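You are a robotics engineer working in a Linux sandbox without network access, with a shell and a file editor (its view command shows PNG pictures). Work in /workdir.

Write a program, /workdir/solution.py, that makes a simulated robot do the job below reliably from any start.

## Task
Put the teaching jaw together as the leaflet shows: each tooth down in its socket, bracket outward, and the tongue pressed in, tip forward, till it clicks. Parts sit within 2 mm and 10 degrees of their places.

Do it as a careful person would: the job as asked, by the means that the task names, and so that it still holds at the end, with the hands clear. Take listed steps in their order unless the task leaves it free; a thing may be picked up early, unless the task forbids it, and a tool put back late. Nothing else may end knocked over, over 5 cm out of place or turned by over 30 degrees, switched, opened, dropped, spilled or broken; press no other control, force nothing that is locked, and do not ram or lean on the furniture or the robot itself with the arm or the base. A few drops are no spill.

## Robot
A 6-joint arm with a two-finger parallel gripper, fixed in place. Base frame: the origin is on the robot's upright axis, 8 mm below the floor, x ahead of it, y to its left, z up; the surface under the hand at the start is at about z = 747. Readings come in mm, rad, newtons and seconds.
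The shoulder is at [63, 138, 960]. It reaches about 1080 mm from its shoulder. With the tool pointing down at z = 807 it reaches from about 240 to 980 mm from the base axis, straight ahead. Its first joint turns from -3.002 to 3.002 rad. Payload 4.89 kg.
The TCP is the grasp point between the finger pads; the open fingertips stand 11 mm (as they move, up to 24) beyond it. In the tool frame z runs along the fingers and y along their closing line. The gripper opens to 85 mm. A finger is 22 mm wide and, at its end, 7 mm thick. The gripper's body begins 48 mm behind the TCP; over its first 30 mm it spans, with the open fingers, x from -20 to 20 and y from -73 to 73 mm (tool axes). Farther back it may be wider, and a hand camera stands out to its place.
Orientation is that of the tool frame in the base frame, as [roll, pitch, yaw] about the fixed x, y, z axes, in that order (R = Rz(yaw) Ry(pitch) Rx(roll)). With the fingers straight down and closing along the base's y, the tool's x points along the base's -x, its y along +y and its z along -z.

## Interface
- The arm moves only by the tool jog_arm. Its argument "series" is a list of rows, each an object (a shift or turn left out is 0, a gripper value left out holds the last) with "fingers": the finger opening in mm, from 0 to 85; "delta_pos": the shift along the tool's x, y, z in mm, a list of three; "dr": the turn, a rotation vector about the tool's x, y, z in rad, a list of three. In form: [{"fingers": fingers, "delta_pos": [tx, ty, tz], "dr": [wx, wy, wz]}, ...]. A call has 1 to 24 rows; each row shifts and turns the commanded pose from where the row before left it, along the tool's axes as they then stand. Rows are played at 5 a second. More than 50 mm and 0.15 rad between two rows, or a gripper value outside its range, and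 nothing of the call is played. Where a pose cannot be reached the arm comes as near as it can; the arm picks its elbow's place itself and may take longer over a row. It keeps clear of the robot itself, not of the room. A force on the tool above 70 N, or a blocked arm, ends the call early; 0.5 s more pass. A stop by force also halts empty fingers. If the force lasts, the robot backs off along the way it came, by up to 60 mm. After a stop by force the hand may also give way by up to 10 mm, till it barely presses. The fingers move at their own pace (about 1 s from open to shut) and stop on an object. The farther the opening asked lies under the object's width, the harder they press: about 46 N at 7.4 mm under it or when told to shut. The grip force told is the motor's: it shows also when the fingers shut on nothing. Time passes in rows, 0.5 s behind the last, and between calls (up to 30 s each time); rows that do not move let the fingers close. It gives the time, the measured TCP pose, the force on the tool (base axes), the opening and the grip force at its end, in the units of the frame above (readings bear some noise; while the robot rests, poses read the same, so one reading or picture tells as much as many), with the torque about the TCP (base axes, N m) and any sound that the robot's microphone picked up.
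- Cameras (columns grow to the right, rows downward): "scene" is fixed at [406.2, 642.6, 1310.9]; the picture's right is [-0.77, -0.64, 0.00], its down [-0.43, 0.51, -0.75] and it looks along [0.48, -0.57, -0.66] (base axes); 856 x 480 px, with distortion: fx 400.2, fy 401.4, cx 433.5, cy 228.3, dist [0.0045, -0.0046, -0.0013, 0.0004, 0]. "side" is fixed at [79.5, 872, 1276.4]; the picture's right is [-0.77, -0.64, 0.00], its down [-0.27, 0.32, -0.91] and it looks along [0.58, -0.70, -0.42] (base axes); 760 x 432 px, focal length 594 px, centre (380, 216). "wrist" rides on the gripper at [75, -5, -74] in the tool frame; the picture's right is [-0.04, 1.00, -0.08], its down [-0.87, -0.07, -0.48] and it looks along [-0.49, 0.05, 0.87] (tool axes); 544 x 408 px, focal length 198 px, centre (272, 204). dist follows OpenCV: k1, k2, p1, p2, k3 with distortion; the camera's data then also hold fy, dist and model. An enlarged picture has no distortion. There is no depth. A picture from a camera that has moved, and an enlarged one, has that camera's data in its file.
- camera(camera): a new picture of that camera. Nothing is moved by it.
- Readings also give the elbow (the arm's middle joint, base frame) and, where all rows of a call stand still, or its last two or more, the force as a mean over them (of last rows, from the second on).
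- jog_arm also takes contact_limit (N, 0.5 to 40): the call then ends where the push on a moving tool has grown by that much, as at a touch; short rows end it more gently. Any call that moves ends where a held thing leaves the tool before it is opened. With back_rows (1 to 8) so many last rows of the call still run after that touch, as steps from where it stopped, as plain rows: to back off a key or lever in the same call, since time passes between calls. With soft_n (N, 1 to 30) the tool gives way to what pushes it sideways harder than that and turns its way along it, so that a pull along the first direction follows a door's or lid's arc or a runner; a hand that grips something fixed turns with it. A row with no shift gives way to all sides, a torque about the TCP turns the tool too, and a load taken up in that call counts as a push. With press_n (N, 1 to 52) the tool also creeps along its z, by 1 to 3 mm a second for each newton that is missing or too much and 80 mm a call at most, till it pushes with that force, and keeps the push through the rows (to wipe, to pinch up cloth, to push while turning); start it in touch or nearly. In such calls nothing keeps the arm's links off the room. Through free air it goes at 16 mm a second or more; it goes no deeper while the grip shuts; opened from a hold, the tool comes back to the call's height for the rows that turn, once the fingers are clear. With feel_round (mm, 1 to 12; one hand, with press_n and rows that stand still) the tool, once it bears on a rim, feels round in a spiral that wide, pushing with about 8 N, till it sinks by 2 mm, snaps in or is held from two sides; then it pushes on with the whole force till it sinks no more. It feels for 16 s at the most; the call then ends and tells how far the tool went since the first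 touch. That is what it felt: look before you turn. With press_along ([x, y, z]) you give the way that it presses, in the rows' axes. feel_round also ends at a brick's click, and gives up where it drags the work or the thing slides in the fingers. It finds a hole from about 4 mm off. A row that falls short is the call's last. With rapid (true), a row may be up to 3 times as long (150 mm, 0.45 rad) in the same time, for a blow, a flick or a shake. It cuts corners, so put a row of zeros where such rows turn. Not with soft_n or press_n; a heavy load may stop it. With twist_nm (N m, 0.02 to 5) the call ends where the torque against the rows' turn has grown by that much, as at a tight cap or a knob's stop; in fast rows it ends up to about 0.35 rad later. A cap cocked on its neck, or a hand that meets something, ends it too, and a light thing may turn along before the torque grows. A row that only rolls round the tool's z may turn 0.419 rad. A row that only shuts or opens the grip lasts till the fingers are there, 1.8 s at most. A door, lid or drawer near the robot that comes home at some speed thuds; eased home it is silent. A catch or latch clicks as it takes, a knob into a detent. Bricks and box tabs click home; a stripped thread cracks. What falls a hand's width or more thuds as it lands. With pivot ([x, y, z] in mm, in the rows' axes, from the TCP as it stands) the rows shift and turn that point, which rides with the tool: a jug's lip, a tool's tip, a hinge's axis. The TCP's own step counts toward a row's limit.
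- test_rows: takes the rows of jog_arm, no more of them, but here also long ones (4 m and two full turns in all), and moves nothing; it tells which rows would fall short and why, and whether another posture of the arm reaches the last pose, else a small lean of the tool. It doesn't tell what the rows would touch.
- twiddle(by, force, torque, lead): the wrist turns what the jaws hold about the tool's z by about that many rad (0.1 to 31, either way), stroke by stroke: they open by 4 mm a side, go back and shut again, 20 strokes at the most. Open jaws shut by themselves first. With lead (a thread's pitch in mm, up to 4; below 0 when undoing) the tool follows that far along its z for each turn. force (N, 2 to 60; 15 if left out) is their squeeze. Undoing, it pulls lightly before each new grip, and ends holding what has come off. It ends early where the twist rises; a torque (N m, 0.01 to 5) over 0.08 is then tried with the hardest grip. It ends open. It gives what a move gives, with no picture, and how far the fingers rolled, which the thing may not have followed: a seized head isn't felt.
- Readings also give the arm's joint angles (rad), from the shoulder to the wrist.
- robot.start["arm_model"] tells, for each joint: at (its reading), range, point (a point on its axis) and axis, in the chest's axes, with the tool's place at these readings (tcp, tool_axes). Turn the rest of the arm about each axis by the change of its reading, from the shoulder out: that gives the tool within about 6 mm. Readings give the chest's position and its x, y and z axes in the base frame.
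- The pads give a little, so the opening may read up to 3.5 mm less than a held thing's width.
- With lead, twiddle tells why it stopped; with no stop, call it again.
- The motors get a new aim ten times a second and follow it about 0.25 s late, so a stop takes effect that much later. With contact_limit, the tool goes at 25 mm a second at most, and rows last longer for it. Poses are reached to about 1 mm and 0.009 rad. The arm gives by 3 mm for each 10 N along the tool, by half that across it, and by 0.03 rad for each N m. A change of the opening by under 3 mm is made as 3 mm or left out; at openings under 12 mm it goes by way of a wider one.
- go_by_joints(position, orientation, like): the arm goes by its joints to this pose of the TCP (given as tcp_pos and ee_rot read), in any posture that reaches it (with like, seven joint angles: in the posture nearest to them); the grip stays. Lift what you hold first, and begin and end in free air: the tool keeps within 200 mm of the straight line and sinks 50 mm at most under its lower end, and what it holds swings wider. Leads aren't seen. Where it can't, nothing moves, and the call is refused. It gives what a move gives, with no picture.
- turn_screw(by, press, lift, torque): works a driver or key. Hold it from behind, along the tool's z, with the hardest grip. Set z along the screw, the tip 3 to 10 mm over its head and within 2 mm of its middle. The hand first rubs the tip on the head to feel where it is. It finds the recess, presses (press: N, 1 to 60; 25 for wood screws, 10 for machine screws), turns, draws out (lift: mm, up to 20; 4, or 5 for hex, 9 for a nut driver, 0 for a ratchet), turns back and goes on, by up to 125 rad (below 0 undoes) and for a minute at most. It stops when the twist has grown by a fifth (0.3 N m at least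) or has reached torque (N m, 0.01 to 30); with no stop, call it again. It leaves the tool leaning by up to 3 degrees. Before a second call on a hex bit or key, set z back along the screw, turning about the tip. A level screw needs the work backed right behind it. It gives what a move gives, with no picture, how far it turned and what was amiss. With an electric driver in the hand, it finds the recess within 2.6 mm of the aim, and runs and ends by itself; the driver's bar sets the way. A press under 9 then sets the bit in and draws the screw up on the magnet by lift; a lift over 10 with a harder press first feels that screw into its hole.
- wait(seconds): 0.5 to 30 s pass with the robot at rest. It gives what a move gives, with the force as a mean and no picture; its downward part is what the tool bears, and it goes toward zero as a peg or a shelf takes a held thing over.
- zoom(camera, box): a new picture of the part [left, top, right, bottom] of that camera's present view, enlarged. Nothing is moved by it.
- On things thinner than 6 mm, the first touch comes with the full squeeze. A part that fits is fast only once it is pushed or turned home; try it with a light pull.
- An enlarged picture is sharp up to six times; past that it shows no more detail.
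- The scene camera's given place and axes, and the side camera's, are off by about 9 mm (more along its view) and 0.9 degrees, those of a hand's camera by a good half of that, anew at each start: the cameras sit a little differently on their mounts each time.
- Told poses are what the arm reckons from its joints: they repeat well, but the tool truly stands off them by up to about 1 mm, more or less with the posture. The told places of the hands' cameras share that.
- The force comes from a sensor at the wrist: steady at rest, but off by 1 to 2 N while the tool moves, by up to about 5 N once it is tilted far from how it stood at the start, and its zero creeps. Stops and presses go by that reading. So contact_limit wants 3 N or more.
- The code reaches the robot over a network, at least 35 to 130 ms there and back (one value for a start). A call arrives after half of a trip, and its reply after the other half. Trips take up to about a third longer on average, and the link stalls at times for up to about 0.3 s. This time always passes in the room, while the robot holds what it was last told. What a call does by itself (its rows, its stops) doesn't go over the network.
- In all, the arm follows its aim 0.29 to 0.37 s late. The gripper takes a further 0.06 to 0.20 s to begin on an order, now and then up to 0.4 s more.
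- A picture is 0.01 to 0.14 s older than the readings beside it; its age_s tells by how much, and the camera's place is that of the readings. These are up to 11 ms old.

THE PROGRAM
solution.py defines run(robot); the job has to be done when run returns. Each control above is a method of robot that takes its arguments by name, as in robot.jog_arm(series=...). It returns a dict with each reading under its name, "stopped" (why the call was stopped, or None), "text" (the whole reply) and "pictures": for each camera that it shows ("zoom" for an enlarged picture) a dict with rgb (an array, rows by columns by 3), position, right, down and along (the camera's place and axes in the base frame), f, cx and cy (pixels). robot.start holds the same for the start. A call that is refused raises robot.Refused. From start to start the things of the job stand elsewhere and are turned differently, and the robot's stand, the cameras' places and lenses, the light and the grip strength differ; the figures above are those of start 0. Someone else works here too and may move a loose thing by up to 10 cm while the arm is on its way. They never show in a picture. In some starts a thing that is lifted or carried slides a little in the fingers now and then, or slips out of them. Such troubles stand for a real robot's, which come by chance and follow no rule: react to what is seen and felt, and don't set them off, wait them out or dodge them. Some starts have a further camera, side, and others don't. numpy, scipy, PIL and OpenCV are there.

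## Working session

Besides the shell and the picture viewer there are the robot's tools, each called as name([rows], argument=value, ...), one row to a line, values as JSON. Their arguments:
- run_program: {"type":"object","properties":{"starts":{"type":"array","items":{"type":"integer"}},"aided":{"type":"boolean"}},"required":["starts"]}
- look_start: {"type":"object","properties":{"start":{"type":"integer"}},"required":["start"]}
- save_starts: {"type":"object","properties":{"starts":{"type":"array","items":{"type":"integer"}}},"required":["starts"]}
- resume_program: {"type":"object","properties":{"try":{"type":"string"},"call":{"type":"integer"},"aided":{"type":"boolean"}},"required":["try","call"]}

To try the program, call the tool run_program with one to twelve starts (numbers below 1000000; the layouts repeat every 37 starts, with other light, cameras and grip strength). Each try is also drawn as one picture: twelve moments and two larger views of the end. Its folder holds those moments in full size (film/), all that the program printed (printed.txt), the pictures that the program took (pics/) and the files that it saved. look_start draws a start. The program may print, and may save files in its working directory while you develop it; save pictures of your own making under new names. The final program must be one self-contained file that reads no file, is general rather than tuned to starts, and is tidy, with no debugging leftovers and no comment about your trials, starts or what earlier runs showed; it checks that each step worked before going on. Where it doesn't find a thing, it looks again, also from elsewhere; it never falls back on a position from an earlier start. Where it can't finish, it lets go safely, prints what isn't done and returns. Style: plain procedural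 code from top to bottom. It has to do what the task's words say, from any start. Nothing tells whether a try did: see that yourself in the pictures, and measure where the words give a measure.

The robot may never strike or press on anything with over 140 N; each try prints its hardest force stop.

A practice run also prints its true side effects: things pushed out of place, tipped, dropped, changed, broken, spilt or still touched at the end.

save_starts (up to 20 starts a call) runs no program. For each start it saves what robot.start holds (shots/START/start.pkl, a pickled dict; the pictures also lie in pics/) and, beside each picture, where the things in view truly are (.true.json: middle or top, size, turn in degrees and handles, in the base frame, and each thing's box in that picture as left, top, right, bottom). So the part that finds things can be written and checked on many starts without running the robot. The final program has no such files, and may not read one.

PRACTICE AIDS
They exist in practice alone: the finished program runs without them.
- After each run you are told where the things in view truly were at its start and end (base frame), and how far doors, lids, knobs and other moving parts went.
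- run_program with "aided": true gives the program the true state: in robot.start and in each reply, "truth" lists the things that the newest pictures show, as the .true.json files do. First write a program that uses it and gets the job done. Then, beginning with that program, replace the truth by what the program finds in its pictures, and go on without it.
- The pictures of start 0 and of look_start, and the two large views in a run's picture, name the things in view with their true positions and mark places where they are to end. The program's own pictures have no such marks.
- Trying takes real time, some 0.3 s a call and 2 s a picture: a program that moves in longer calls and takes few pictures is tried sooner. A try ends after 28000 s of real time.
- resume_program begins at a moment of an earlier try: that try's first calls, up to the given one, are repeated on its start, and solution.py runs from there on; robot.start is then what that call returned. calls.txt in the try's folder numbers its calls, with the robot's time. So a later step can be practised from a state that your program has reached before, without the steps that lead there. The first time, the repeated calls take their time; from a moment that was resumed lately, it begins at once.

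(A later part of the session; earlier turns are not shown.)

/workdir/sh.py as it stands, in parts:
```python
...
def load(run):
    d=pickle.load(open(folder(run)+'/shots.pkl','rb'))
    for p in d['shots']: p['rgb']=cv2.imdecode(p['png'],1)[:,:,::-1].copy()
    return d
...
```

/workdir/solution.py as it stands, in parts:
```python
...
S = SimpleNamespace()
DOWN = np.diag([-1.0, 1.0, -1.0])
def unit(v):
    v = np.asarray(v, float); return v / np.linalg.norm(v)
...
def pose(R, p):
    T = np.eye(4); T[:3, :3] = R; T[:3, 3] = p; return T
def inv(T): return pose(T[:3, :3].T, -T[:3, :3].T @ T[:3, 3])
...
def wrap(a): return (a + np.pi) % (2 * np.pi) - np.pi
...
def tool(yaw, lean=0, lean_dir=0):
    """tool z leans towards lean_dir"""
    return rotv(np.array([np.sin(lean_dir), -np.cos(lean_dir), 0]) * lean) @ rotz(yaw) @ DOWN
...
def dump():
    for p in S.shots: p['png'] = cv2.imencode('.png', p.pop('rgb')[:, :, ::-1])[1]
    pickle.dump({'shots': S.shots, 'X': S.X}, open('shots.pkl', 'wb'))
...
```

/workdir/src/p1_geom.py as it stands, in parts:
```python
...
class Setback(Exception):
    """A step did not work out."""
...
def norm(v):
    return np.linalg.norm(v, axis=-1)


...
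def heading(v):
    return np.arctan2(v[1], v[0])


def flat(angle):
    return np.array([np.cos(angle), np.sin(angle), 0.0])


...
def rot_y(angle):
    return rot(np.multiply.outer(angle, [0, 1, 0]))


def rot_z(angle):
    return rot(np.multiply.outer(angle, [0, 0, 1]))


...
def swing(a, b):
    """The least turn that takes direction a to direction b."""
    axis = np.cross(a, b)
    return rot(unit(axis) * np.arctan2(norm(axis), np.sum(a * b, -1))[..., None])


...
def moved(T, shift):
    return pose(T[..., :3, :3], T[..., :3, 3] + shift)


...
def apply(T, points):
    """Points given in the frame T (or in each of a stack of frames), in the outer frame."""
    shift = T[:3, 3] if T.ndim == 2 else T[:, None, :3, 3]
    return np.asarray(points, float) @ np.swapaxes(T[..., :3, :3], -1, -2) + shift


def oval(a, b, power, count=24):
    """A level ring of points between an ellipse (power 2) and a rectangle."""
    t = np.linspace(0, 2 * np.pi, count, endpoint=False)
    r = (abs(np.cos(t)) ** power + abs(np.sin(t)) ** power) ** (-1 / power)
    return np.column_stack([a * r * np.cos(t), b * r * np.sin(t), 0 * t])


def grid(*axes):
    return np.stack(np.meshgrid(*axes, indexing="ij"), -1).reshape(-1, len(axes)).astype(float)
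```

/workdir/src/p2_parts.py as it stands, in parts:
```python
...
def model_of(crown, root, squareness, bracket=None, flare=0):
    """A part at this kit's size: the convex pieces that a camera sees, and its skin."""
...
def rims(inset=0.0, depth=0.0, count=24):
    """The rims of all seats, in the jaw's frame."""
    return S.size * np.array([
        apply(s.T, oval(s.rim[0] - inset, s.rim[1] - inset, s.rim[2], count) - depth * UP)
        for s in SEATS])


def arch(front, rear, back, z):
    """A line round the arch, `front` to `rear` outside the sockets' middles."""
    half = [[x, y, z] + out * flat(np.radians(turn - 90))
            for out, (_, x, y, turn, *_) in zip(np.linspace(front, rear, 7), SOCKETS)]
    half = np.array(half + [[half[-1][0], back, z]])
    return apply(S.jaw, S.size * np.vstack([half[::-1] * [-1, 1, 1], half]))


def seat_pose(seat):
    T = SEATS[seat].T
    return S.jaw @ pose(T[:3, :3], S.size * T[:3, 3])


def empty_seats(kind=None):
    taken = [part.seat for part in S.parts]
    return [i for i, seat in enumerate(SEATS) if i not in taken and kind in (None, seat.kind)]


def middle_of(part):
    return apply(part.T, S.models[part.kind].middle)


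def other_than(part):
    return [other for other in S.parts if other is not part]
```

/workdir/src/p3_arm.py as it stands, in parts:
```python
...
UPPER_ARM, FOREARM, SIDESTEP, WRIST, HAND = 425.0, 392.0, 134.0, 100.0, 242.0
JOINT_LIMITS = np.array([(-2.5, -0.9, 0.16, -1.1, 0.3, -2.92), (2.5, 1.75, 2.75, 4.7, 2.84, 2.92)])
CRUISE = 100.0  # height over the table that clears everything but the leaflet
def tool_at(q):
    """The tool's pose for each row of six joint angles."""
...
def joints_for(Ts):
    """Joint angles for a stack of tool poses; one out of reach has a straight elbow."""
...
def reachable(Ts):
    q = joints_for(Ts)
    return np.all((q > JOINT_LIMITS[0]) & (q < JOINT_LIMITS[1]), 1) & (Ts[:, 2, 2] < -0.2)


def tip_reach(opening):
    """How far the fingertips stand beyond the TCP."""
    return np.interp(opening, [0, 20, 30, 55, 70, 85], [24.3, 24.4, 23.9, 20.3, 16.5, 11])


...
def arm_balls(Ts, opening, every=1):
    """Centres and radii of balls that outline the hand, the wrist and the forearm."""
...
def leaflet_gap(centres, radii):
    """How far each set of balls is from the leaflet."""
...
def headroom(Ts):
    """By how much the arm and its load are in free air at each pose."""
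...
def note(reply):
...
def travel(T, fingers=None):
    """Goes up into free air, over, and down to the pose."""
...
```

```bash
cd /workdir && sed -i 's/0.3, -2.92), (2.5, 1.75, 2.75, 4.7, 2.84, 2.92)/0.3, -3), (2.5, 1.75, 2.75, 4.7, 2.84, 3)/' src/p3_arm.py && cat > src/p4_pics.py <<'EOF'
# ---------------------------------------------------------------- pictures

def told_pose(shot):
    return pose(np.column_stack([shot["right"], shot["down"], shot["along"]]), shot["position"])


def camera_of(pic):
    return pic.told @ S.mount


def project(pic, points):
    seen = apply(inv(camera_of(pic)), points)
    return seen[..., :2] / np.maximum(seen[..., 2:], 5) * pic.f + pic.centre


def sample(image, pixels):
    """The image's values at the pixels, NaN outside it."""
    at = pixels.reshape(-1, pixels.shape[-2], 2).astype(np.float32)
    values = cv2.remap(image, at, None, cv2.INTER_LINEAR, borderValue=(np.nan,) * 4)
    return values.reshape(pixels.shape[:-1] + image.shape[2:])


def fill_hull(image, points, value):
    hull = cv2.convexHull(np.round(16 * points).astype(np.int32))
    cv2.fillConvexPoly(image, hull, float(value), shift=4)


def covered(pic, solids, margin=2):
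    """The pixels that convex solids, each given by its points, cover."""
    mask = np.zeros(pic.light.shape, np.uint8)
    for points in solids:
        fill_hull(mask, project(pic, points), 1)
    return cv2.dilate(mask, None, iterations=margin) > 0


def develop(shot):
    """A picture as logarithms of brightness, redness and blueness, NaN behind the fingers."""
    logs = np.log(cv2.GaussianBlur(shot["rgb"].astype(np.float32), (0, 0), 0.7) + 8)
    pic = Record(told=told_pose(shot), f=shot["f"], light=logs[..., 1].copy(),
                 centre=np.array([shot["cx"], shot["cy"]]) - 0.5,
                 hue=logs[..., ::2] - logs[..., 1:2])
    inner, tip = S.opening / 2, tip_reach(S.opening)
    hand = [grid([-12, 12], [inner - 0.5, inner + 8], [tip + 1, tip - 40]),
            grid([-9, 9], [inner + 5, inner + 14], [tip - 6, tip - 40]),
            np.vstack([grid([-20, 20], [inner - 1, inner + 32], [tip - 38]),
                       grid([-21, 21], [0, 70], [-52, -80])])]
    solids = [apply(S.tool, box * [1, side, 1]) for box in hand for side in (1, -1)]
    pic.light[covered(pic, solids)] = np.nan
    return pic


def photo(point, half):
    """An enlarged picture of all that is within `half` of the point."""
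    lens = S.lens
    size = np.array(lens["rgb"].shape[1::-1])
    seen = apply(inv(S.tool @ S.eye @ S.mount), point)
    span = np.clip(lens["f"] * half / seen[2] / size[1], 1 / 12, 1 / 2) * size
    middle = np.clip(lens["f"] * seen[:2] / seen[2] + [lens["cx"], lens["cy"]], span, size - span)
    box = np.round(np.r_[middle - span, middle + span]).astype(int).tolist()
    return develop(S.robot.zoom(camera="wrist", box=box)["pictures"]["zoom"])


def look(point, half, side=UP, distance=170, roll=None, hiding=None):
    """Takes the camera where it sees the point from about that side, and takes a picture.

    roll is the last joint's angle, where that matters; hiding maps the heights of
    what might stand in the line of sight.
    """
    side = unit(side)
    sides = unit(side + grid(*[[-0.9, -0.5, -0.2, 0, 0.2, 0.5, 0.9]] * 2, [0]))
    astray = 5 * norm(sides - side)
    if hiding is not None:
        rays = point + np.arange(12, 80, 6)[:, None, None] * sides + oval(12, 12, 2, 6)[:, None, None]
        astray += 5 * (height_at(hiding, rays) > rays[..., 2]).any(1).mean(0)
    options = grid(range(len(sides)), np.arange(-3, 3.2, 0.35), [0.12, 0.3],
                   [-0.4, 0, 0.4] if roll is None else [0], [0, 25, 60, 120])
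    which, yaw, low, across, farther = options.T
    which = which.astype(int)
    aim = unit(np.column_stack([-low - 0.2 * half / distance, across, np.ones_like(low)]))
    R = rot_z(yaw) @ DOWN
    R = swing(np.einsum("nij,nj->ni", R, aim), -sides[which]) @ R
    Ts = pose(R, point + (distance + farther)[:, None] * sides[which] - R @ S.eye[:3, 3])
    rolls, now = joints_for(Ts)[:, 5], joints_for(S.tool[None])[0, 5]
    cost = (astray[which] + 4 * (1 + R[:, 2, 2]) + farther / 60 + 2 * abs(across) * half / distance
            + (0.35 * abs(rolls - now) if roll is None else abs(rolls - roll)))
    order = np.argsort(cost)
    order = order[reachable(Ts[order])]
    for batch in np.array_split(order, 20):
        free = batch[headroom(Ts[batch]) > 0] if len(batch) else []
        if len(free):
            travel(Ts[free[0]], None if S.held else 55)
            return photo(point, half)
    raise Setback("the camera cannot get a view of a place")


def ramp(x, zero, one):
    return np.clip((x - zero) / (one - zero), 0, 1)


def typical_hue(pic):
    return np.median(pic.hue[::4, ::4], (0, 1))


def redness(pic):
    return ramp(pic.hue[..., 0] - typical_hue(pic)[0], 0.15, 0.35).astype(np.float32)


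EOF
cat > src/p5_jaw.py <<'EOF'
# ---------------------------------------------------------------- finding the jaw

def match_jaw(pic, jaw, reach, step, turns=(0,), sizes=(1,)):
    """Searches round a pose for where the empty seats look dark and the filled ones bright.

    Gives the mean contrast there, and the pose, scaled by the size that suits best.
    """
    edge = 1 + 0.8 * step
    bright, dark = rims(0.8 - edge, count=8), rims(0.8 + edge, count=8)
    for seat in (part.seat for part in S.parts if part.seat is not None):
        bright[seat] = dark[seat] + 14 * UP
        dark[seat] += 28 * SEATS[seat].T[:3, 1]
    shifts = grid(*[np.arange(-reach, reach + 0.1, step)] * 2, [0])
    best = (-1, jaw)
    for turn, size in grid(turns, sizes):
        T = jaw @ pose(size * rot_z(turn), 0 * UP)
        a, b = (sample(pic.light, project(pic, apply(T, np.vstack(p)) + shifts[:, None]))
                for p in (bright, dark))
        contrast = np.nansum((a - b).clip(-0.4, 0.4), 1) / (np.isfinite(a - b).sum(1) + 10)
        if contrast.max() > best[0]:
            best = (contrast.max(), moved(T, shifts[contrast.argmax()]))
    return best


def rim_edges(pic, jaw, reach):
    """Points on the empty seats' rims, the pixels where they show, and the rims' normals."""
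    points = rims()[empty_seats()]
    outer = project(pic, apply(jaw, points))
    inner = project(pic, apply(jaw, rims(CHAMFER, CHAMFER)[empty_seats()]))
    along = np.roll(outer, -1, 1) - np.roll(outer, 1, 1)
    normal = unit(along[..., ::-1] * [-1, 1])
    offsets = np.linspace(-reach, reach, 31) * pic.f / norm(camera_of(pic)[:3, 3] - jaw[:3, 3])

    def rise_at(pixels):
        a, b = (sample(pic.light, pixels[:, :, None] + (offsets + d)[:, None] * normal[:, :, None])
                for d in (0.6, -0.6))
        return a - b

    shows = (np.sum((outer - inner) * normal, -1) > 0)[..., None]
    merit = np.sqrt(abs(rise_at(outer))) + shows * np.sqrt(np.maximum(rise_at(inner), 0))
    good = merit.max(-1) > 0.35
    return points[good], (outer + offsets[merit.argmax(-1)][..., None] * normal)[good], normal[good]


def fit_jaw(pics, jaw, calibrate):
    """Fits the jaw's pose to its rims; to calibrate, also its size and the camera's mount."""
    mount = S.mount
    stiffness = np.r_[[0.01] * 3, [0.01, 0.01] + [0.25] * 6 if calibrate else [100] * 8,
                      [5] * 3 * len(pics)]
    x = np.zeros(len(stiffness))

    def poses(x):
        S.mount = mount @ pose(rot(x[8:11] / 500), x[5:8])
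        T = jaw @ pose((1 + x[4] / 100) * rot_z(x[2] / 100), x[[0, 1, 3]])
        return T, [moved(T, sag) for sag in x[11:].reshape(-1, 3)]

    def misfit(x):
        off = np.concatenate([np.sum((project(pic, apply(T, points)) - pixels) * normals, 1)
                              for pic, T, (points, pixels, normals) in zip(pics, poses(x)[1], seen)])
        return np.r_[off / (1 + (off / 0.7) ** 2) ** 0.25, stiffness * x]

    for search, reach in ((24 if calibrate else 4, 2.5), (3, 1.8), (1, 1.2), (0, 0.8), (0, 0.8)):
        seen = [rim_edges(pic, match_jaw(pic, T, search, 1)[1], reach)
                for pic, T in zip(pics, poses(x)[1])]
        x = least_squares(misfit, x, max_nfev=12).x
    T = poses(x)[0]
    if min(match_jaw(pic, T, 0, 1)[0] for pic in pics) < 0.12:
        S.mount = mount
        return False
    S.jaw, S.size = pose(T[:3, :3] / T[2, 2], T[:3, 3]), S.size * T[2, 2]
    S.table = S.jaw[2, 3] - JAW_HEIGHT * S.size
    return True


def spot_jaw(pic):
    """The middle of the largest red patch at the jaw's height, if it is as large as the jaw."""
    cells = grid(np.arange(250, 1100, 5), np.arange(-800, 900, 5), [S.table + 40]).reshape(170, -1, 3)
    share = cv2.GaussianBlur(np.nan_to_num(sample(redness(pic), project(pic, cells))), (0, 0), 11)
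    return cells.reshape(-1, 3)[share.argmax()] if share.max() > 0.5 else None


def find_leaflet(pics, near):
    """Finds the leaflet's stand by its three rows of three red drawings."""
    panels = grid([0], [-130, 0, 130], [45, 122, 205])[:, None]
    inside, outside = (np.vstack(panels + oval(a, b, 2, 8)[:, [2, 0, 1]])
                       for a, b in ((17, 11), (48, 37)))
    reds = [cv2.GaussianBlur(redness(pic), (0, 0), 1.5) for pic in pics]

    def frames(v):
        return pose(rot_z(v[:, 2] / 200) @ rot_y(LEAFLET_LEAN), v[:, :3] * [1, 1, 0] + S.table * UP)

    def contrast(v):
        T = frames(v)
        T[:, :3, :3] *= v[:, 3, None, None] / 200
        a, b = (np.array([sample(red, project(pic, apply(T, points)))
                          for pic, red in zip(pics, reds)]) for points in (inside, outside))
        return np.nansum(a - b, (0, 2)) / len(inside) / len(pics)

    guesses = grid(near[0] + np.arange(20, 420, 10), near[1] + np.arange(-300, 300, 15),
                   np.arange(-120, 121, 15), [200])
    first = guesses[contrast(guesses).argmax()]
    best = minimize(lambda v: ((v[3] - 200) / 80) ** 2 - contrast(v[None])[0], first,
                    method="Nelder-Mead",
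                    options={"initial_simplex": first + 6 * np.eye(5, 4), "xatol": 0.1})
    if best.fun < -0.35:
        S.leaflet = Record(T=frames(best.x[None])[0], size=LEAFLET_SIZE * best.x[3] / 200)
    return best.fun < -0.35


def find_jaw():
    """Finds the jaw and the leaflet; the first time it also calibrates the camera."""
    ahead = heading(S.tool[:3, 3])
    for turn in (0.15, 0.5, -0.3, 0.9, -0.8, 0):
        out = flat(ahead + turn)
        wide = look(760 * out + (S.table + 40) * UP, 400, UP - 0.7 * out, 500)
        spot = spot_jaw(wide)
        if spot is None or not find_leaflet([wide], spot):
            continue
        spot[2] = S.table + JAW_HEIGHT * S.size
        first = S.jaw is None
        pics = [look(spot, 125, distance=330)]
        contrast, jaw = match_jaw(pics[0], moved(np.eye(4), spot), 36, 3, np.arange(0, 6.28, 0.07),
                                  (0.88, 0.94, 1, 1.06, 1.12) if first else (1,))
        if contrast < 0.15:
            continue
        jaw = match_jaw(pics[0], jaw, 3, 1, np.arange(-4, 5) / 100,
                        np.arange(96, 105) / 100 if first else (1,))[1]
        spot = jaw[:3, 3]
        views = [([0, 0.7, 1], 190, 1.2), ([-0.7, 0, 1], 200, 0), ([0, -0.7, 1], 190, -1.2),
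                 ([0.4, -0.2, 1], 200, -2.2), ([0, 0.7, 1], 220, -1.2)]
        pics += [look(spot, 115, side, far, roll) for side, far, roll in views[:5 * first]]
        if fit_jaw(pics, jaw, first):
            find_leaflet([wide], spot)
            for part in S.parts:
                part.T = part.T if part.seat is None else seat_pose(part.seat)
            return
    raise Setback("the jaw and its leaflet are nowhere to be seen")


EOF
cat > src/p6_room.py <<'EOF'
# ---------------------------------------------------------------- a map of the table

MAP_SHAPE = (900, 1200)  # cells of 1 mm along x and y


def cells_of(points):
    """Rows and columns of the map."""
    at = np.round(points[..., :2] - S.corner[:2]).astype(int)
    return at[..., 0].clip(0, MAP_SHAPE[0] - 1), at[..., 1].clip(0, MAP_SHAPE[1] - 1)


def on_map(points):
    return (points - S.corner)[:, 1::-1]


def height_at(heights, points):
    return S.table + heights[cells_of(points)]


def height_map(parts):
    """How high the racks, the jaw and these parts stand over each cell of the table."""
    heights = np.zeros(MAP_SHAPE, np.float32)
    for rack in S.racks:
        fill_hull(heights, on_map(rack), RACK_HEIGHT * S.size)
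    for outline in (arch(28, 31.6, 94, -41), arch(22, 27, 85, -30), arch(19, 24, 83, -12),
                    arch(16, 21, 81, 0), arch(-17, -22, 81, -MOUTH_DEPTH)):
        fill_hull(heights, on_map(outline), outline[0, 2] - S.table)
    for part in parts:
        skin, own = apply(part.T, S.models[part.kind].skin), np.zeros_like(heights)
        for z in np.arange(skin[:, 2].max(), skin[:, 2].min(), -2)[::-1]:
            fill_hull(own, on_map(skin[skin[:, 2] > z - 2]), z - S.table)
        np.maximum(heights, own, out=heights)
    return heights


def room_map(parts):
    """For levels 2 mm apart: how far each cell is from whatever reaches that level."""
    heights = height_map(parts)
    levels = np.arange(1, min(heights.max(), 130) + 2.5, 2)
    return np.array([cv2.convertScaleAbs(cv2.distanceTransform(
        (heights < z).astype(np.uint8), cv2.DIST_L2, 5).clip(0, 100), alpha=2) for z in levels])


def clearance(room, Ts, opening):
    """The gap that is left beside the hand and the arm at each pose; below 0 they collide."""
    centres, radii = arm_balls(Ts, opening)
    over = centres[..., 2] - radii - S.table
    level = ((over - 1.5) // 2).astype(int).clip(0, len(room) - 1)
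    beside = room[(level, *cells_of(centres))] / 2 - 0.5 - 1.1 * radii
    gap = np.minimum(beside.min(1), leaflet_gap(centres, 1.2 * radii) - 2)
    return np.where(reachable(Ts) & ((over - 0.15 * radii).min(1) > 0.3), gap, -1)


def from_above(pics, masks, height):
    """What each picture's mask shows at that height over each cell of the map."""
    cells = grid(*map(range, MAP_SHAPE), [height]).reshape(*MAP_SHAPE, 3) + S.corner
    return [sample(mask.astype(np.float32), project(pic, cells)) for pic, mask in zip(pics, masks)]


def map_racks(pics):
    """Finds the racks, and from them and the teeth in them this light's colours."""
    S.table_hue = np.median([typical_hue(pic) for pic in pics], 0)
    masks = []
    for pic in pics:
        red = pic.hue[..., 0] - S.table_hue[0]
        mask = (red < -0.22).astype(np.uint8)
        outlines = cv2.findContours(mask, cv2.RETR_EXTERNAL, cv2.CHAIN_APPROX_SIMPLE)[0]
        cv2.drawContours(mask, outlines, -1, 1, -1)
        hidden = cv2.dilate((red > 0.3).astype(np.uint8), None, iterations=2) > mask
        masks.append(np.where(hidden | np.isnan(pic.light), np.nan, mask))
    top = RACK_HEIGHT * S.size
    votes = np.nan_to_num(np.array(from_above(pics, masks, top - 3) + from_above(pics, masks, 2)) - 0.5)
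    solid = (votes.clip(0, 1).sum(0) + 4 * votes.clip(-1, 0).sum(0) > 0).astype(np.uint8)
    solid = cv2.morphologyEx(solid, cv2.MORPH_OPEN, cv2.getStructuringElement(2, (21, 21)))
    S.racks = []
    for outline in cv2.findContours(solid, cv2.RETR_EXTERNAL, cv2.CHAIN_APPROX_SIMPLE)[0]:
        box = cv2.minAreaRect(outline)
        if 90 < min(box[1]) < 175 and 170 < max(box[1]) < 300 and cv2.contourArea(
                cv2.convexHull(outline)) > 0.85 * np.prod(box[1]):
            S.racks.append(np.c_[cv2.boxPoints(box)[:, ::-1], [top] * 4] + S.corner)
    blues, whites = [], []
    for rack in S.racks:
        hues = np.vstack([pic.hue[covered(pic, [rack], 0) & np.isfinite(pic.light)] for pic in pics])
        red = hues[:, 0] - S.table_hue[0]
        blues.append(np.percentile(hues[red < -0.22, 1], 80))
        whites += list(hues[(red > 0.03) & (red < 0.25)])
    if S.white is None:
        S.white = np.median(whites, 0) if len(whites) > 500 else S.table_hue + [0.1, -0.12]
        S.rack_blue = max(blues, default=S.white[1] + 0.5) - S.white[1]


EOF
cat > src/p7_fit.py <<'EOF'
# ---------------------------------------------------------------- measuring parts

def classify(pic, others):
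    """Rates each pixel as crown, root, bracket and tongue; NaN where other things explain it."""
    red, blue = np.moveaxis(pic.hue - S.white, -1, 0)
    cool = np.subtract(*(S.table_hue - S.white))
    ivory = (ramp(red - blue, 0.75 * cool, 0.35 * cool) * ramp(red, -0.3, -0.15)
             * ramp(red + 0.3 * np.minimum(blue, 0), 0.2, 0.1) * ramp(pic.light, 3.6, 4.1))
    yellow = ramp(blue + 0.6 * np.maximum(red, 0), -0.05, -0.12)
    bracket = ramp(blue, 0.35, 0.55) * (0.3 + 0.7 * ramp(blue - S.rack_blue, 0.03, 0.15))
    pic.maps = np.dstack([ivory * (1 - yellow), ivory * yellow, bracket, ramp(red, 0.2, 0.4)])
    pic.maps = pic.maps.astype(np.float32)
    pic.shades = np.dstack([pic.light, 1.5 * red, 2.5 * blue]).astype(np.float32)
    white = [np.vstack([arch(29, 33, 96, z) for z in (-JAW_HEIGHT, -40)])]
    white += [apply(part.T, S.models[part.kind].crown if sunk(part.kind, part.T)
                    else S.models[part.kind].skin)[::3] for part in others]
    sheet = apply(S.leaflet.T, grid([-3, 3], [-0.52, 0.52], [-0.01, 1.02]) * [1, *S.leaflet.size])
    gum = covered(pic, [np.vstack([arch(17, 22, 80, -41), arch(12, 17, 76, -3)])], 0)
    unknown = covered(pic, white[1:], 4) | (covered(pic, white[:1]) | covered(pic, [sheet])) & ~gum
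    pic.maps[unknown | np.isnan(pic.light)] = np.nan


def sunk(kind, T):
    """Whether a part at this pose has its root in a hole."""
    tip = apply(T, -S.models[kind].depth * UP)
    return T[2, 2] > 0.8 and height_at(S.ground, tip) > max(tip[2] + 8, S.table + 20)


def outlines(pic, kind, T):
    """The colour, corners and corner pixels of each piece of a part, from far to near."""
    pieces = S.models[kind].pieces
    order = [FLESH]
    if kind != "tongue":
        eye = apply(inv(T), camera_of(pic)[:3, 3])
        order = [CROWN] if sunk(kind, T) else [ROOT, CROWN] if eye[2] > 0 else [CROWN, ROOT]
        order.insert(len(order) if eye[1] < pieces[BRACKET][0, 1] + 0.1 * norm(eye) else 0, BRACKET)
    found = []
    for colour in order:
        points = apply(T, pieces[colour])
        pixels = project(pic, points)
        hull = cv2.convexHull(pixels.astype(np.float32), returnPoints=False)[:, 0]
        found.append((colour, points[hull], pixels[hull]))
    return found


def edges(pic, kind, T, reach):
    """Seeks the part's edges within reach of its outline.

    Gives points of the outline, their outward directions, how far out the edge is, and weights.
    """
    camera = camera_of(pic)
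    pixel = ((T[:3, 3] - camera[:3, 3]) @ camera[:3, 2]) / pic.f
    probes = np.zeros((0, 8))
    for colour, points, pixels in outlines(pic, kind, T):
        corners = np.column_stack([points, pixels])
        sides = np.roll(corners, -1, 0) - corners
        lengths, count = norm(sides[:, 3:]), (40, 28, 12, 60)[colour]
        ends, normals = np.cumsum(lengths), unit(sides[:, [4, 3]] * [1, -1])
        at = (np.arange(count) + 0.5) / count * ends[-1]
        i = np.searchsorted(ends, at)
        spots = corners[i] + sides[i] * (1 - (ends[i] - at) / lengths[i])[:, None]
        outside = (probes[:, 3:5] @ normals.T - np.sum(pixels * normals, 1)).max(1) > 0.3 / pixel
        probes = np.vstack([probes[outside], np.c_[spots, normals[i], [colour] * count]])
    points, pixels, normals = probes[:, :3], probes[:, 3:5], probes[:, 5:7]
    step = max(reach / pixel / 12, 0.3)
    rays = pixels[:, None] + step * np.arange(-17, 18)[:, None] * normals[:, None]
    own = sample(pic.maps, rays)[np.arange(len(probes)), :, probes[:, 7].astype(int)]
    runs = np.lib.stride_tricks.sliding_window_view(own, 5, 1).mean(-1)
    inside, outside = runs[:, :25], runs[:, 6:]
    shades, gap = sample(pic.shades, rays), int(np.clip(round(0.8 / step), 1, 3))
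    change = norm(shades[:, 5 + gap:30 + gap] - shades[:, 5 - gap:30 - gap])
    merit = np.nan_to_num(0.6 * (inside - outside) + change / (change + 0.2) * (1 + inside) / 2
                          - 0.12 * np.linspace(-1, 1, 25) ** 2)
    weights = ramp(merit.max(1), 0.1, 0.6) * np.isfinite(own[:, 11:24]).all(1)
    seen = apply(inv(camera), points)
    outward = np.c_[normals, -np.sum(normals * seen[:, :2], 1) / seen[:, 2]] @ camera[:3, :3].T
    return points, outward, (merit.argmax(1) - 12) * step * seen[:, 2] / pic.f, weights


def fit(pics, kind, T, slack=(5, 5, 3, 0.5, 0.5, 0.5), axes=np.eye(3), reaches=(6, 4, 2.5, 1.5, 1)):
    """Moves a part's pose till its outlines lie on the edges in the pictures.

    slack tells how freely it may shift along the axes and turn about them.
    """
    spring = np.kron(np.eye(2), axes.T) / np.array(slack)[:, None]
    spring, total = spring.T @ spring, np.zeros(6)
    for reach in reaches:
        points, outward, off, weights = map(np.concatenate, zip(*[edges(pic, kind, T, reach)
                                                                  for pic in pics]))
        middle = apply(T, S.models[kind].middle)
        A, change = np.c_[outward, np.cross(points - middle, outward)], np.zeros(6)
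        for soft in (0.8, 0.4, 0.25):
            w = weights / (1 + ((off - A @ change) / (soft * reach)) ** 2) / (0.3 * reach) ** 2
            change = np.linalg.solve(A.T @ (A * w[:, None]) + spring, A.T @ (w * off) - spring @ total)
        total += change
        R = rot(change[3:])
        T = pose(R, middle + change[:3] - R @ middle) @ T
    return T


def agreement(pics, kind, T):
    """How well the part's colours at this pose overlap those in the pictures, from 0 to 1."""
    shared, either = 0, 100
    for pic in pics:
        pieces = outlines(pic, kind, T)
        pixels = np.vstack([piece[2] for piece in pieces])
        step = np.ptp(pixels, axis=0).max() / 50
        corner, drawn = pixels.min(0) - 7 * step, np.full((64, 64), 9, np.uint8)
        for colour, _, pixels in pieces:
            fill_hull(drawn, (pixels - corner) / step, colour)
        maps = sample(pic.maps, corner + step * np.mgrid[:64, :64].T)
        near = (cv2.erode(drawn, np.ones((9, 9))) < 9) & np.isfinite(maps[..., 0])
        maps, drawn = maps[near], drawn[near]
        maps[drawn == 9, BRACKET] = np.maximum(maps[drawn == 9, BRACKET] - 0.3, 0)
        for colour in S.models[kind].pieces:
            weight, fill = (2, 0.7) if colour == BRACKET else (1, 1)
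            own = drawn == colour
            shared += weight * maps[own, colour].sum()
            either += weight * (fill * own.sum() + maps[~own, colour].sum())
    return shared / either


def rests(kind, T):
    """1 for a pose that bears on the table, a rack or the jaw; less if it floats or sinks."""
    points = apply(T, S.models[kind].crown if sunk(kind, T) else S.models[kind].skin)
    return 1 - 0.2 * ramp(abs((points[:, 2] - height_at(S.ground, points)).min()), 2, 10)


def bulk(pics, spot, colour, radius):
    """The middle of the lump that has this colour in all pictures near the spot, and its volume."""
    span = np.linspace(-2.5, 2.5, 31) * radius
    cells = spot + grid(span, span, span).reshape(31, 31, 31, 3)
    seen = np.array([sample(pic.maps, project(pic, cells))[..., colour] for pic in pics])
    solid = np.nan_to_num(seen, nan=0.5).min(0) * np.nan_to_num(seen).max(0)
    solid *= cells[..., 2] > height_at(S.ground, cells)
    nearness = np.exp(-(norm(cells - spot) / (2.5 * radius)) ** 2)
    middle = cells.reshape(-1, 3)[(gaussian_filter(solid, 2) * nearness).argmax()]
    for _ in range(3):
        weights = (solid + 1e-6) * (norm(cells - middle) < radius)
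        middle = np.tensordot(weights, cells, 3) / weights.sum()
    return middle, weights.sum() * (span[1] - span[0]) ** 3


def best_fit(pics, kind, middle, turns, count):
    """The part fitted from those turns about its middle that suit the pictures best."""
    Ts = sorted((pose(R, middle - R @ S.models[kind].middle) for R in turns),
                key=lambda T: -agreement(pics, kind, T))
    Ts = [fit(pics, kind, T) for T in Ts[:count]]
    parts = [Record(kind=kind, T=T, seat=None, tries=0,
                    score=agreement(pics, kind, T) * rests(kind, T)) for T in Ts]
    return max(parts, key=lambda part: part.score)


def identify(pics, spot, kinds):
    """Which of these kinds of part is at the spot, and how it lies; None if none is."""
    tongue = kinds == ["tongue"]
    middle, volume = bulk(pics, spot, FLESH, 50) if tongue else bulk(pics, spot, CROWN, 20)
    if volume < 500:
        return None
    root, volume = bulk(pics, middle, ROOT, 18)
    axes = [UP, unit(middle - root)] if volume > 150 and not tongue else [UP]
    rolls = rot_z(np.arange(12) * np.pi / 6)
    for axes in (axes, unit(grid(*[[-1, 0.01, 1]] * 3))):
        turns = np.vstack([swing(UP, axis) @ rolls for axis in axes])
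        found = sorted((best_fit(pics, kind, middle, turns, 1 + min(len(axes), 4))
                        for kind in kinds), key=lambda part: -part.score)
        found += [best_fit(pics, part.kind, middle_of(part), part.T[:3, :3] @ rolls, 3)
                  for part in found[:2]]
        best = max(found, key=lambda part: part.score)
        if best.score > 0.68:
            break
    return best if best.score > 0.5 else None


def close_looks(spot, others, sides, half=42):
    hiding = height_map(others)
    pics = [look(spot, half, side, hiding=hiding) for side in sides]
    for pic in pics:
        classify(pic, others)
    return pics


def unexplained(pics, colours, least):
    """Places of patches in these colours, at least that many square mm, that no known part explains."""
    spots = []
    for pic in pics:
        classify(pic, S.parts)
        mask = (np.nan_to_num(pic.maps[..., colours]).sum(-1) > 0.5).astype(np.uint8)
        mask = cv2.morphologyEx(mask, cv2.MORPH_OPEN, np.ones((5, 5)))
        _, _, stats, middles = cv2.connectedComponentsWithStats(mask)
        depths = np.arange(100, 900, 2)
        for area, pixel in zip(stats[1:, 4], middles[1:]):
            ray = apply(camera_of(pic), np.outer(depths, [*(pixel - pic.centre) / pic.f, 1]))
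            hit = np.argmax(ray[:, 2] < height_at(S.ground, ray) + 12)
            area = area * (depths[hit] / pic.f) ** 2
            if hit and least < area < 40 * least and 300 < norm(ray[hit, :2] - S.shoulder[:2]) < 1150:
                spots.append((area, ray[hit]))
    return [spot for _, spot in sorted(spots, key=lambda found: (found[0] < 4 * least, found[1][1]))]


def missing():
    """The kinds of part of which fewer are known than the jaw takes."""
    return [kind for kind in KIT
            if sum(part.kind == kind for part in S.parts) < sum(seat.kind == kind for seat in SEATS)]


def survey():
    """Looks over the table, each time from other places, and measures the parts not known yet."""
    askew = min(S.surveys, 1) * flat(2.4 * S.surveys)
    S.surveys += 1
    around = [(-140, 330), (150, 330), (150, 20), (-140, 20), (-140, -290), (150, -290)]
    pics = [look(np.r_[S.jaw[:2, 3] + offset, S.table] + 40 * askew, 215, UP + 0.3 * askew, 430)
            for offset in around]
    map_racks(pics)
    S.ground = height_map([])
    for part in S.parts:
        for pic in pics:
            classify(pic, other_than(part))
        if max(agreement([pic], part.kind, part.T) for pic in pics) < 0.35:
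            S.parts = other_than(part)
    for kinds, colours, least, half in ((["tongue"], [FLESH], 900, 75),
                                        (list(KIT)[:-1], [CROWN, ROOT], 60, 48)):
        visited = [np.zeros(3)]
        while set(kinds) & set(missing()) and len(visited) < 30:
            spots = [spot for spot in unexplained(pics, colours, least)
                     if norm(np.array(visited) - spot).min() > 20]
            if not spots:
                break
            visited.append(spots[0])
            sides = [UP + 0.65 * flat(heading(spots[0]) + turn) for turn in (-1.1, np.pi, 1.1)]
            part = identify(close_looks(spots[0], S.parts, sides, half), spots[0], kinds)
            if part and all(norm(middle_of(part) - middle_of(other)) > 10 for other in S.parts):
                S.parts.append(part)


EOF
cat > src/p10_run.py <<'EOF'
def wake(robot):
    """Takes the robot's measures from its first readings."""
    vars(S).update(robot=robot, parts=[], racks=[], held=None, heard="", leaflet=None, jaw=None,
                   white=None, surveys=0, mount=np.eye(4), shoulder=np.zeros(3), size=0.95,
                   table=742.0)
    note(robot.start)
    joints = np.delete(robot.start["joint angles"], 2)
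    S.shoulder = S.tool[:3, 3] - tool_at(joints[None])[0, :3, 3]
    S.lens = robot.camera(camera="wrist")["pictures"]["wrist"]
    S.eye = inv(S.tool) @ told_pose(S.lens)


def run(robot):
    wake(robot)
    find_jaw()
    S.models = {kind: model_of(**shape) for kind, shape in KIT.items()}
    S.corner = np.r_[S.jaw[:2, 3] - np.divide(MAP_SHAPE, 2), S.table]
    survey()
EOF
cat > src/devtail.py <<'EOF'


# ======== development hooks
import pickle, time, copy, traceback
np.set_printoptions(precision=1, suppress=True, linewidth=200)
LOG = []; _develop = develop; _run = run; _note = note; TRUTH = []
def snap():
    return copy.deepcopy({k: v for k, v in vars(S).items() if k not in ('robot', 'lens', 'models', 'ground', 'bare')})
def develop(shot):
    pic = _develop(shot); pic.n = len(LOG)
    LOG.append(dict(S=snap(), shot={k: v for k, v in shot.items() if k != 'rgb'}, who=[f.name for f in traceback.extract_stack()][-7:-1], truth=list(TRUTH), call=Spy.calls))
    return pic
class Spy:
    calls = 0
    def __init__(self, robot): self.r = robot; self.start = robot.start; self.Refused = robot.Refused
    def __getattr__(self, name):
        def call(**kw):
            out = getattr(self.r, name)(**kw); Spy.calls += 1
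            if out.get('truth'): TRUTH[:] = out['truth']
            return out
        return call
def true_error(kind, T):
    if not TRUTH: return ''
    sk = S.models[kind].skin; c = apply(T, (sk.min(0) + sk.max(0)) / 2)
    t = min([t for t in TRUTH if 'jaw' not in t['name']] or TRUTH, key=lambda t: norm(t['centre'] - c))
    tilt = np.degrees(np.arccos(T[2, 2].clip(-1, 1)))
    return '%s d%s tilt %d/%d %s' % ('' if kind in t['name'] else 'WRONG ' + t['name'], c - t['centre'], tilt, t['tilt'], 'yaw %d' % np.degrees(wrap(heading(T[:, 0]) - np.radians(t['yaw']))) if t['tilt'] < 25 else '')
_identify = identify
def identify(pics, spot, kinds):
    t = time.process_time(); p = _identify(pics, spot, kinds)
    dlog('  ident #%d' % pics[0].n, spot, p and '%s %.2f %s' % (p.kind, p.score, true_error(p.kind, p.T)), '%.1fs' % (time.process_time() - t))
    LOG[pics[0].n]['ident'] = (spot, kinds, [q.n for q in pics], copy.deepcopy(p))
    return p
DL = []
def dlog(*a): DL.append(' '.join(str(x) for x in a))
#HOOKS
def run(robot):
    t = time.process_time()
    try: _run(Spy(robot))
    except Exception: print(traceback.format_exc()[-900:]); dlog(traceback.format_exc())
    finally:
        pickle.dump(dict(log=LOG, S=snap(), truth=robot.start.get('truth')), open('log.pkl', 'wb'))
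        dlog('cpu %.0f pics %d calls %d' % (time.process_time() - t, len(LOG), Spy.calls))
        if robot.start.get('truth') and S.jaw is not None:
            j = robot.start['truth'][0]; dlog('jaw err', apply(S.jaw, np.array([0, -1.8, -25.9]) * S.size) - j['centre'], 'size %.1f' % (S.size * 225 - j['size'][0]), 'table %.1f' % (S.table - j['foot_top_z'][0]), 'missing', missing())
        open('dlog.txt', 'w').write('\n'.join(DL) + '\n')
EOF
cat > build.py <<'EOF'
import sys,glob,re
parts=sorted(glob.glob('/workdir/src/p[0-9]*_*.py'),key=lambda f:int(re.search(r'/p(\d+)_',f).group(1)))
src=''.join(open(f).read() for f in parts)
open('/workdir/core.py','w').write(src)
if 'final' not in sys.argv:
    import os
    hooks=open('/workdir/src/hooks.py').read() if os.path.exists('/workdir/src/hooks.py') else ''
    src+=open('/workdir/src/devtail.py').read().replace('#HOOKS',hooks)
    for f in sys.argv[1:]: src+=open(f).read()
open('/workdir/solution.py','w').write(src); compile(src,'s','exec')
EOF
python3 build.py && cat > k1.py <<'EOF'
from core import *
import core,pickle,time
st=pickle.load(open('shots/0/start.pkl','rb'))
class R:
    start=st
    def camera(s,**k): return st
wake(R()); print(S.shoulder, joints_for(S.tool[None]), headroom(S.tool[None]))
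q=np.random.uniform(JOINT_LIMITS[0]*[.3,0,1,-1,2,1],JOINT_LIMITS[1]*[.3,.7,.7,.5,.9,1],(5,6)); print(abs(joints_for(tool_at(q))-q).max())
def pl(rows,**g): print(len(rows),max(norm(np.array(r['delta_pos'])) for r in rows),max(norm(np.array(r['dr'])) for r in rows)); [setattr(S,'tool',S.tool@pose(rot(r['dr']),r['delta_pos'])) for r in rows]; print(S.tool.round(2))
core.play=pl; core.photo=lambda *a:None
t=time.time(); out=flat(.35); look(760*out+780*UP,400,UP-.7*out,500); print(time.time()-t)
EOF
python3 k1.py
```

```text
[5.98193936e+01 1.02364281e-01 9.59418206e+02] [[-0.01927436  0.15890196  1.73312352  1.89205712  1.57238867 -0.01986704]] [150.95622779]
1.6375789613221059e-15
7 38.642005194688146 0.07134524543137008
[[-9.70000e-01 -2.00000e-01  1.50000e-01  5.27360e+02]
 [-1.90000e-01  9.70000e-01  1.30000e-01  1.89380e+02]
 [-1.70000e-01  1.00000e-01 -9.80000e-01  1.13024e+03]
 [ 0.00000e+00  0.00000e+00  0.00000e+00  1.00000e+00]]
0.0387873649597168
```

run_program(starts=[12,16,21], aided=true)

```text
start 12: the program ran to its end; ended at 310 s after 150 calls; force stops 0; side effects: none; picture: runs/016_start12/film.png
truly, at the start (base frame, mm): teaching jaw middle [770.0, 234.0, 766.0], turned -96.0 degrees; incisor middle [597.0, 413.0, 746.0], turned -115.0 degrees; incisor middle [808.0, 591.0, 746.0], turned 1.0 degrees; incisor middle [587.0, 110.0, 746.0], turned 168.0 degrees; incisor middle [796.0, 1.0, 777.0], turned -117.0 degrees; canine tooth middle [800.0, 501.0, 779.0], turned 108.0 degrees; canine tooth middle [711.0, -14.0, 779.0], turned 54.0 degrees; premolar middle [743.0, 483.0, 777.0], turned 89.0 degrees; premolar middle [663.0, -66.0, 748.0], turned 170.0 degrees; premolar middle [819.0, 442.0, 775.0], turned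 112.0 degrees; premolar middle [787.0, 94.0, 748.0], turned -50.0 degrees; large molar middle [580.0, 340.0, 766.0], turned 67.0 degrees; large molar middle [760.0, -49.0, 774.0], turned 54.0 degrees; small molar middle [748.0, 36.0, 774.0], turned -36.0 degrees; small molar middle [762.0, 424.0, 774.0], turned -162.0 degrees; model tongue middle [808.0, -90.0, 783.0], turned -36.0 degrees
truly, at the end (base frame, mm): teaching jaw middle [770.0, 234.0, 766.0], turned -96.0 degrees; incisor middle [597.0, 413.0, 746.0], turned -115.0 degrees; incisor middle [808.0, 591.0, 746.0], turned 1.0 degrees; incisor middle [587.0, 110.0, 746.0], turned 168.0 degrees; incisor middle [796.0, 1.0, 777.0], turned -117.0 degrees; canine tooth middle [800.0, 501.0, 779.0], turned 108.0 degrees; canine tooth middle [711.0, -14.0, 779.0], turned 54.0 degrees; premolar middle [743.0, 483.0, 777.0], turned 89.0 degrees; premolar middle [663.0, -66.0, 748.0], turned 170.0 degrees; premolar middle [819.0, 442.0, 775.0], turned 112.0 degrees; premolar middle [787.0, 94.0, 748.0], turned -50.0 degrees; large molar middle [580.0, 340.0, 766.0], turned 67.0 degrees; large molar middle [760.0, -49.0, 774.0], turned 54.0 degrees; small molar middle [748.0, 36.0, 774.0], turned -36.0 degrees; small molar middle [762.0, 424.0, 774.0], turned -162.0 degrees; model tongue middle [808.0, -90.0, 783.0], turned -36.0 degrees

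start 16: the program ran to its end; ended at 283 s after 141 calls; force stops 0; side effects: none; picture: runs/016_start16/film.png
truly, at the start (base frame, mm): teaching jaw middle [727.0, 231.0, 771.0], turned 164.0 degrees; incisor middle [938.0, 525.0, 752.0], turned -81.0 degrees; incisor middle [744.0, 575.0, 752.0], turned 22.0 degrees; incisor middle [926.0, -24.0, 754.0], turned 115.0 degrees; incisor middle [739.0, 17.0, 781.0], turned -73.0 degrees; canine tooth middle [788.0, 501.0, 783.0], turned -91.0 degrees; canine tooth middle [694.0, -50.0, 784.0], turned 123.0 degrees; premolar middle [732.0, 502.0, 779.0], turned 89.0 degrees; premolar middle [585.0, 99.0, 754.0], turned 97.0 degrees; premolar middle [787.0, 443.0, 779.0], turned 89.0 degrees; premolar middle [792.0, 38.0, 779.0], turned -84.0 degrees; large molar middle [676.0, 504.0, 778.0], turned 89.0 degrees; large molar middle [750.0, -41.0, 778.0], turned 100.0 degrees; small molar middle [684.0, 7.0, 778.0], turned 11.0 degrees; small molar middle [731.0, 444.0, 778.0], turned 96.0 degrees; model tongue middle [808.0, -33.0, 787.0], turned 10.0 degrees
truly, at the end (base frame, mm): teaching jaw middle [727.0, 231.0, 771.0], turned 164.0 degrees; incisor middle [938.0, 525.0, 752.0], turned -81.0 degrees; incisor middle [744.0, 575.0, 752.0], turned 22.0 degrees; incisor middle [926.0, -24.0, 754.0], turned 115.0 degrees; incisor middle [739.0, 17.0, 781.0], turned -73.0 degrees; canine tooth middle [788.0, 501.0, 783.0], turned -91.0 degrees; canine tooth middle [694.0, -50.0, 784.0], turned 123.0 degrees; premolar middle [732.0, 502.0, 779.0], turned 89.0 degrees; premolar middle [585.0, 99.0, 754.0], turned 97.0 degrees; premolar middle [787.0, 443.0, 779.0], turned 89.0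 degrees; premolar middle [792.0, 38.0, 779.0], turned -84.0 degrees; large molar middle [676.0, 504.0, 778.0], turned 89.0 degrees; large molar middle [750.0, -41.0, 778.0], turned 100.0 degrees; small molar middle [684.0, 7.0, 778.0], turned 11.0 degrees; small molar middle [731.0, 444.0, 778.0], turned 96.0 degrees; model tongue middle [808.0, -33.0, 787.0], turned 10.0 degrees

start 21: the program ran to its end; ended at 263 s after 135 calls; force stops 0; side effects: none; picture: runs/016_start21/film.png
truly, at the start (base frame, mm): teaching jaw middle [680.0, 313.0, 774.0], turned -90.0 degrees; incisor middle [530.0, 469.0, 754.0], turned 76.0 degrees; incisor middle [754.0, 645.0, 754.0], turned 61.0 degrees; incisor middle [563.0, 213.0, 754.0], turned -105.0 degrees; incisor middle [739.0, 97.0, 784.0], turned 88.0 degrees; canine tooth middle [756.0, 562.0, 788.0], turned -58.0 degrees; canine tooth middle [680.0, 37.0, 787.0], turned 89.0 degrees; premolar middle [698.0, 556.0, 783.0], turned 104.0 degrees; premolar middle [626.0, 174.0, 757.0], turned 83.0 degrees; premolar middle [762.0, 502.0, 783.0], turned 96.0 degrees; premolar middle [853.0, 92.0, 757.0], turned 62.0 degrees; large molar middle [549.0, 385.0, 774.0], turned 23.0 degrees; large molar middle [739.0, 37.0, 783.0], turned 112.0 degrees; small molar middle [681.0, 98.0, 782.0], turned -2.0 degrees; small molar middle [704.0, 496.0, 782.0], turned -174.0 degrees; model tongue middle [800.0, 32.0, 791.0], turned 179.0 degrees
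truly, at the end (base frame, mm): teaching jaw middle [680.0, 313.0, 774.0], turned -90.0 degrees; incisor middle [530.0, 469.0, 754.0], turned 76.0 degrees; incisor middle [754.0, 645.0, 754.0], turned 61.0 degrees; incisor middle [563.0, 213.0, 754.0], turned -105.0 degrees; incisor middle [739.0, 97.0, 784.0], turned 88.0 degrees; canine tooth middle [756.0, 562.0, 788.0], turned -58.0 degrees; canine tooth middle [680.0, 37.0, 787.0], turned 89.0 degrees; premolar middle [698.0, 556.0, 783.0], turned 104.0 degrees; premolar middle [626.0, 174.0, 757.0], turned 83.0 degrees; premolar middle [762.0, 502.0, 783.0], turned 96.0 degrees; premolar middle [853.0, 92.0, 757.0], turned 62.0 degrees; large molar middle [549.0, 385.0, 774.0], turned 23.0 degrees; large molar middle [739.0, 37.0, 783.0], turned 112.0 degrees; small molar middle [681.0, 98.0, 782.0], turned -2.0 degrees; small molar middle [704.0, 496.0, 782.0], turned -174.0 degrees; model tongue middle [800.0, 32.0, 791.0], turned 179.0 degrees
```

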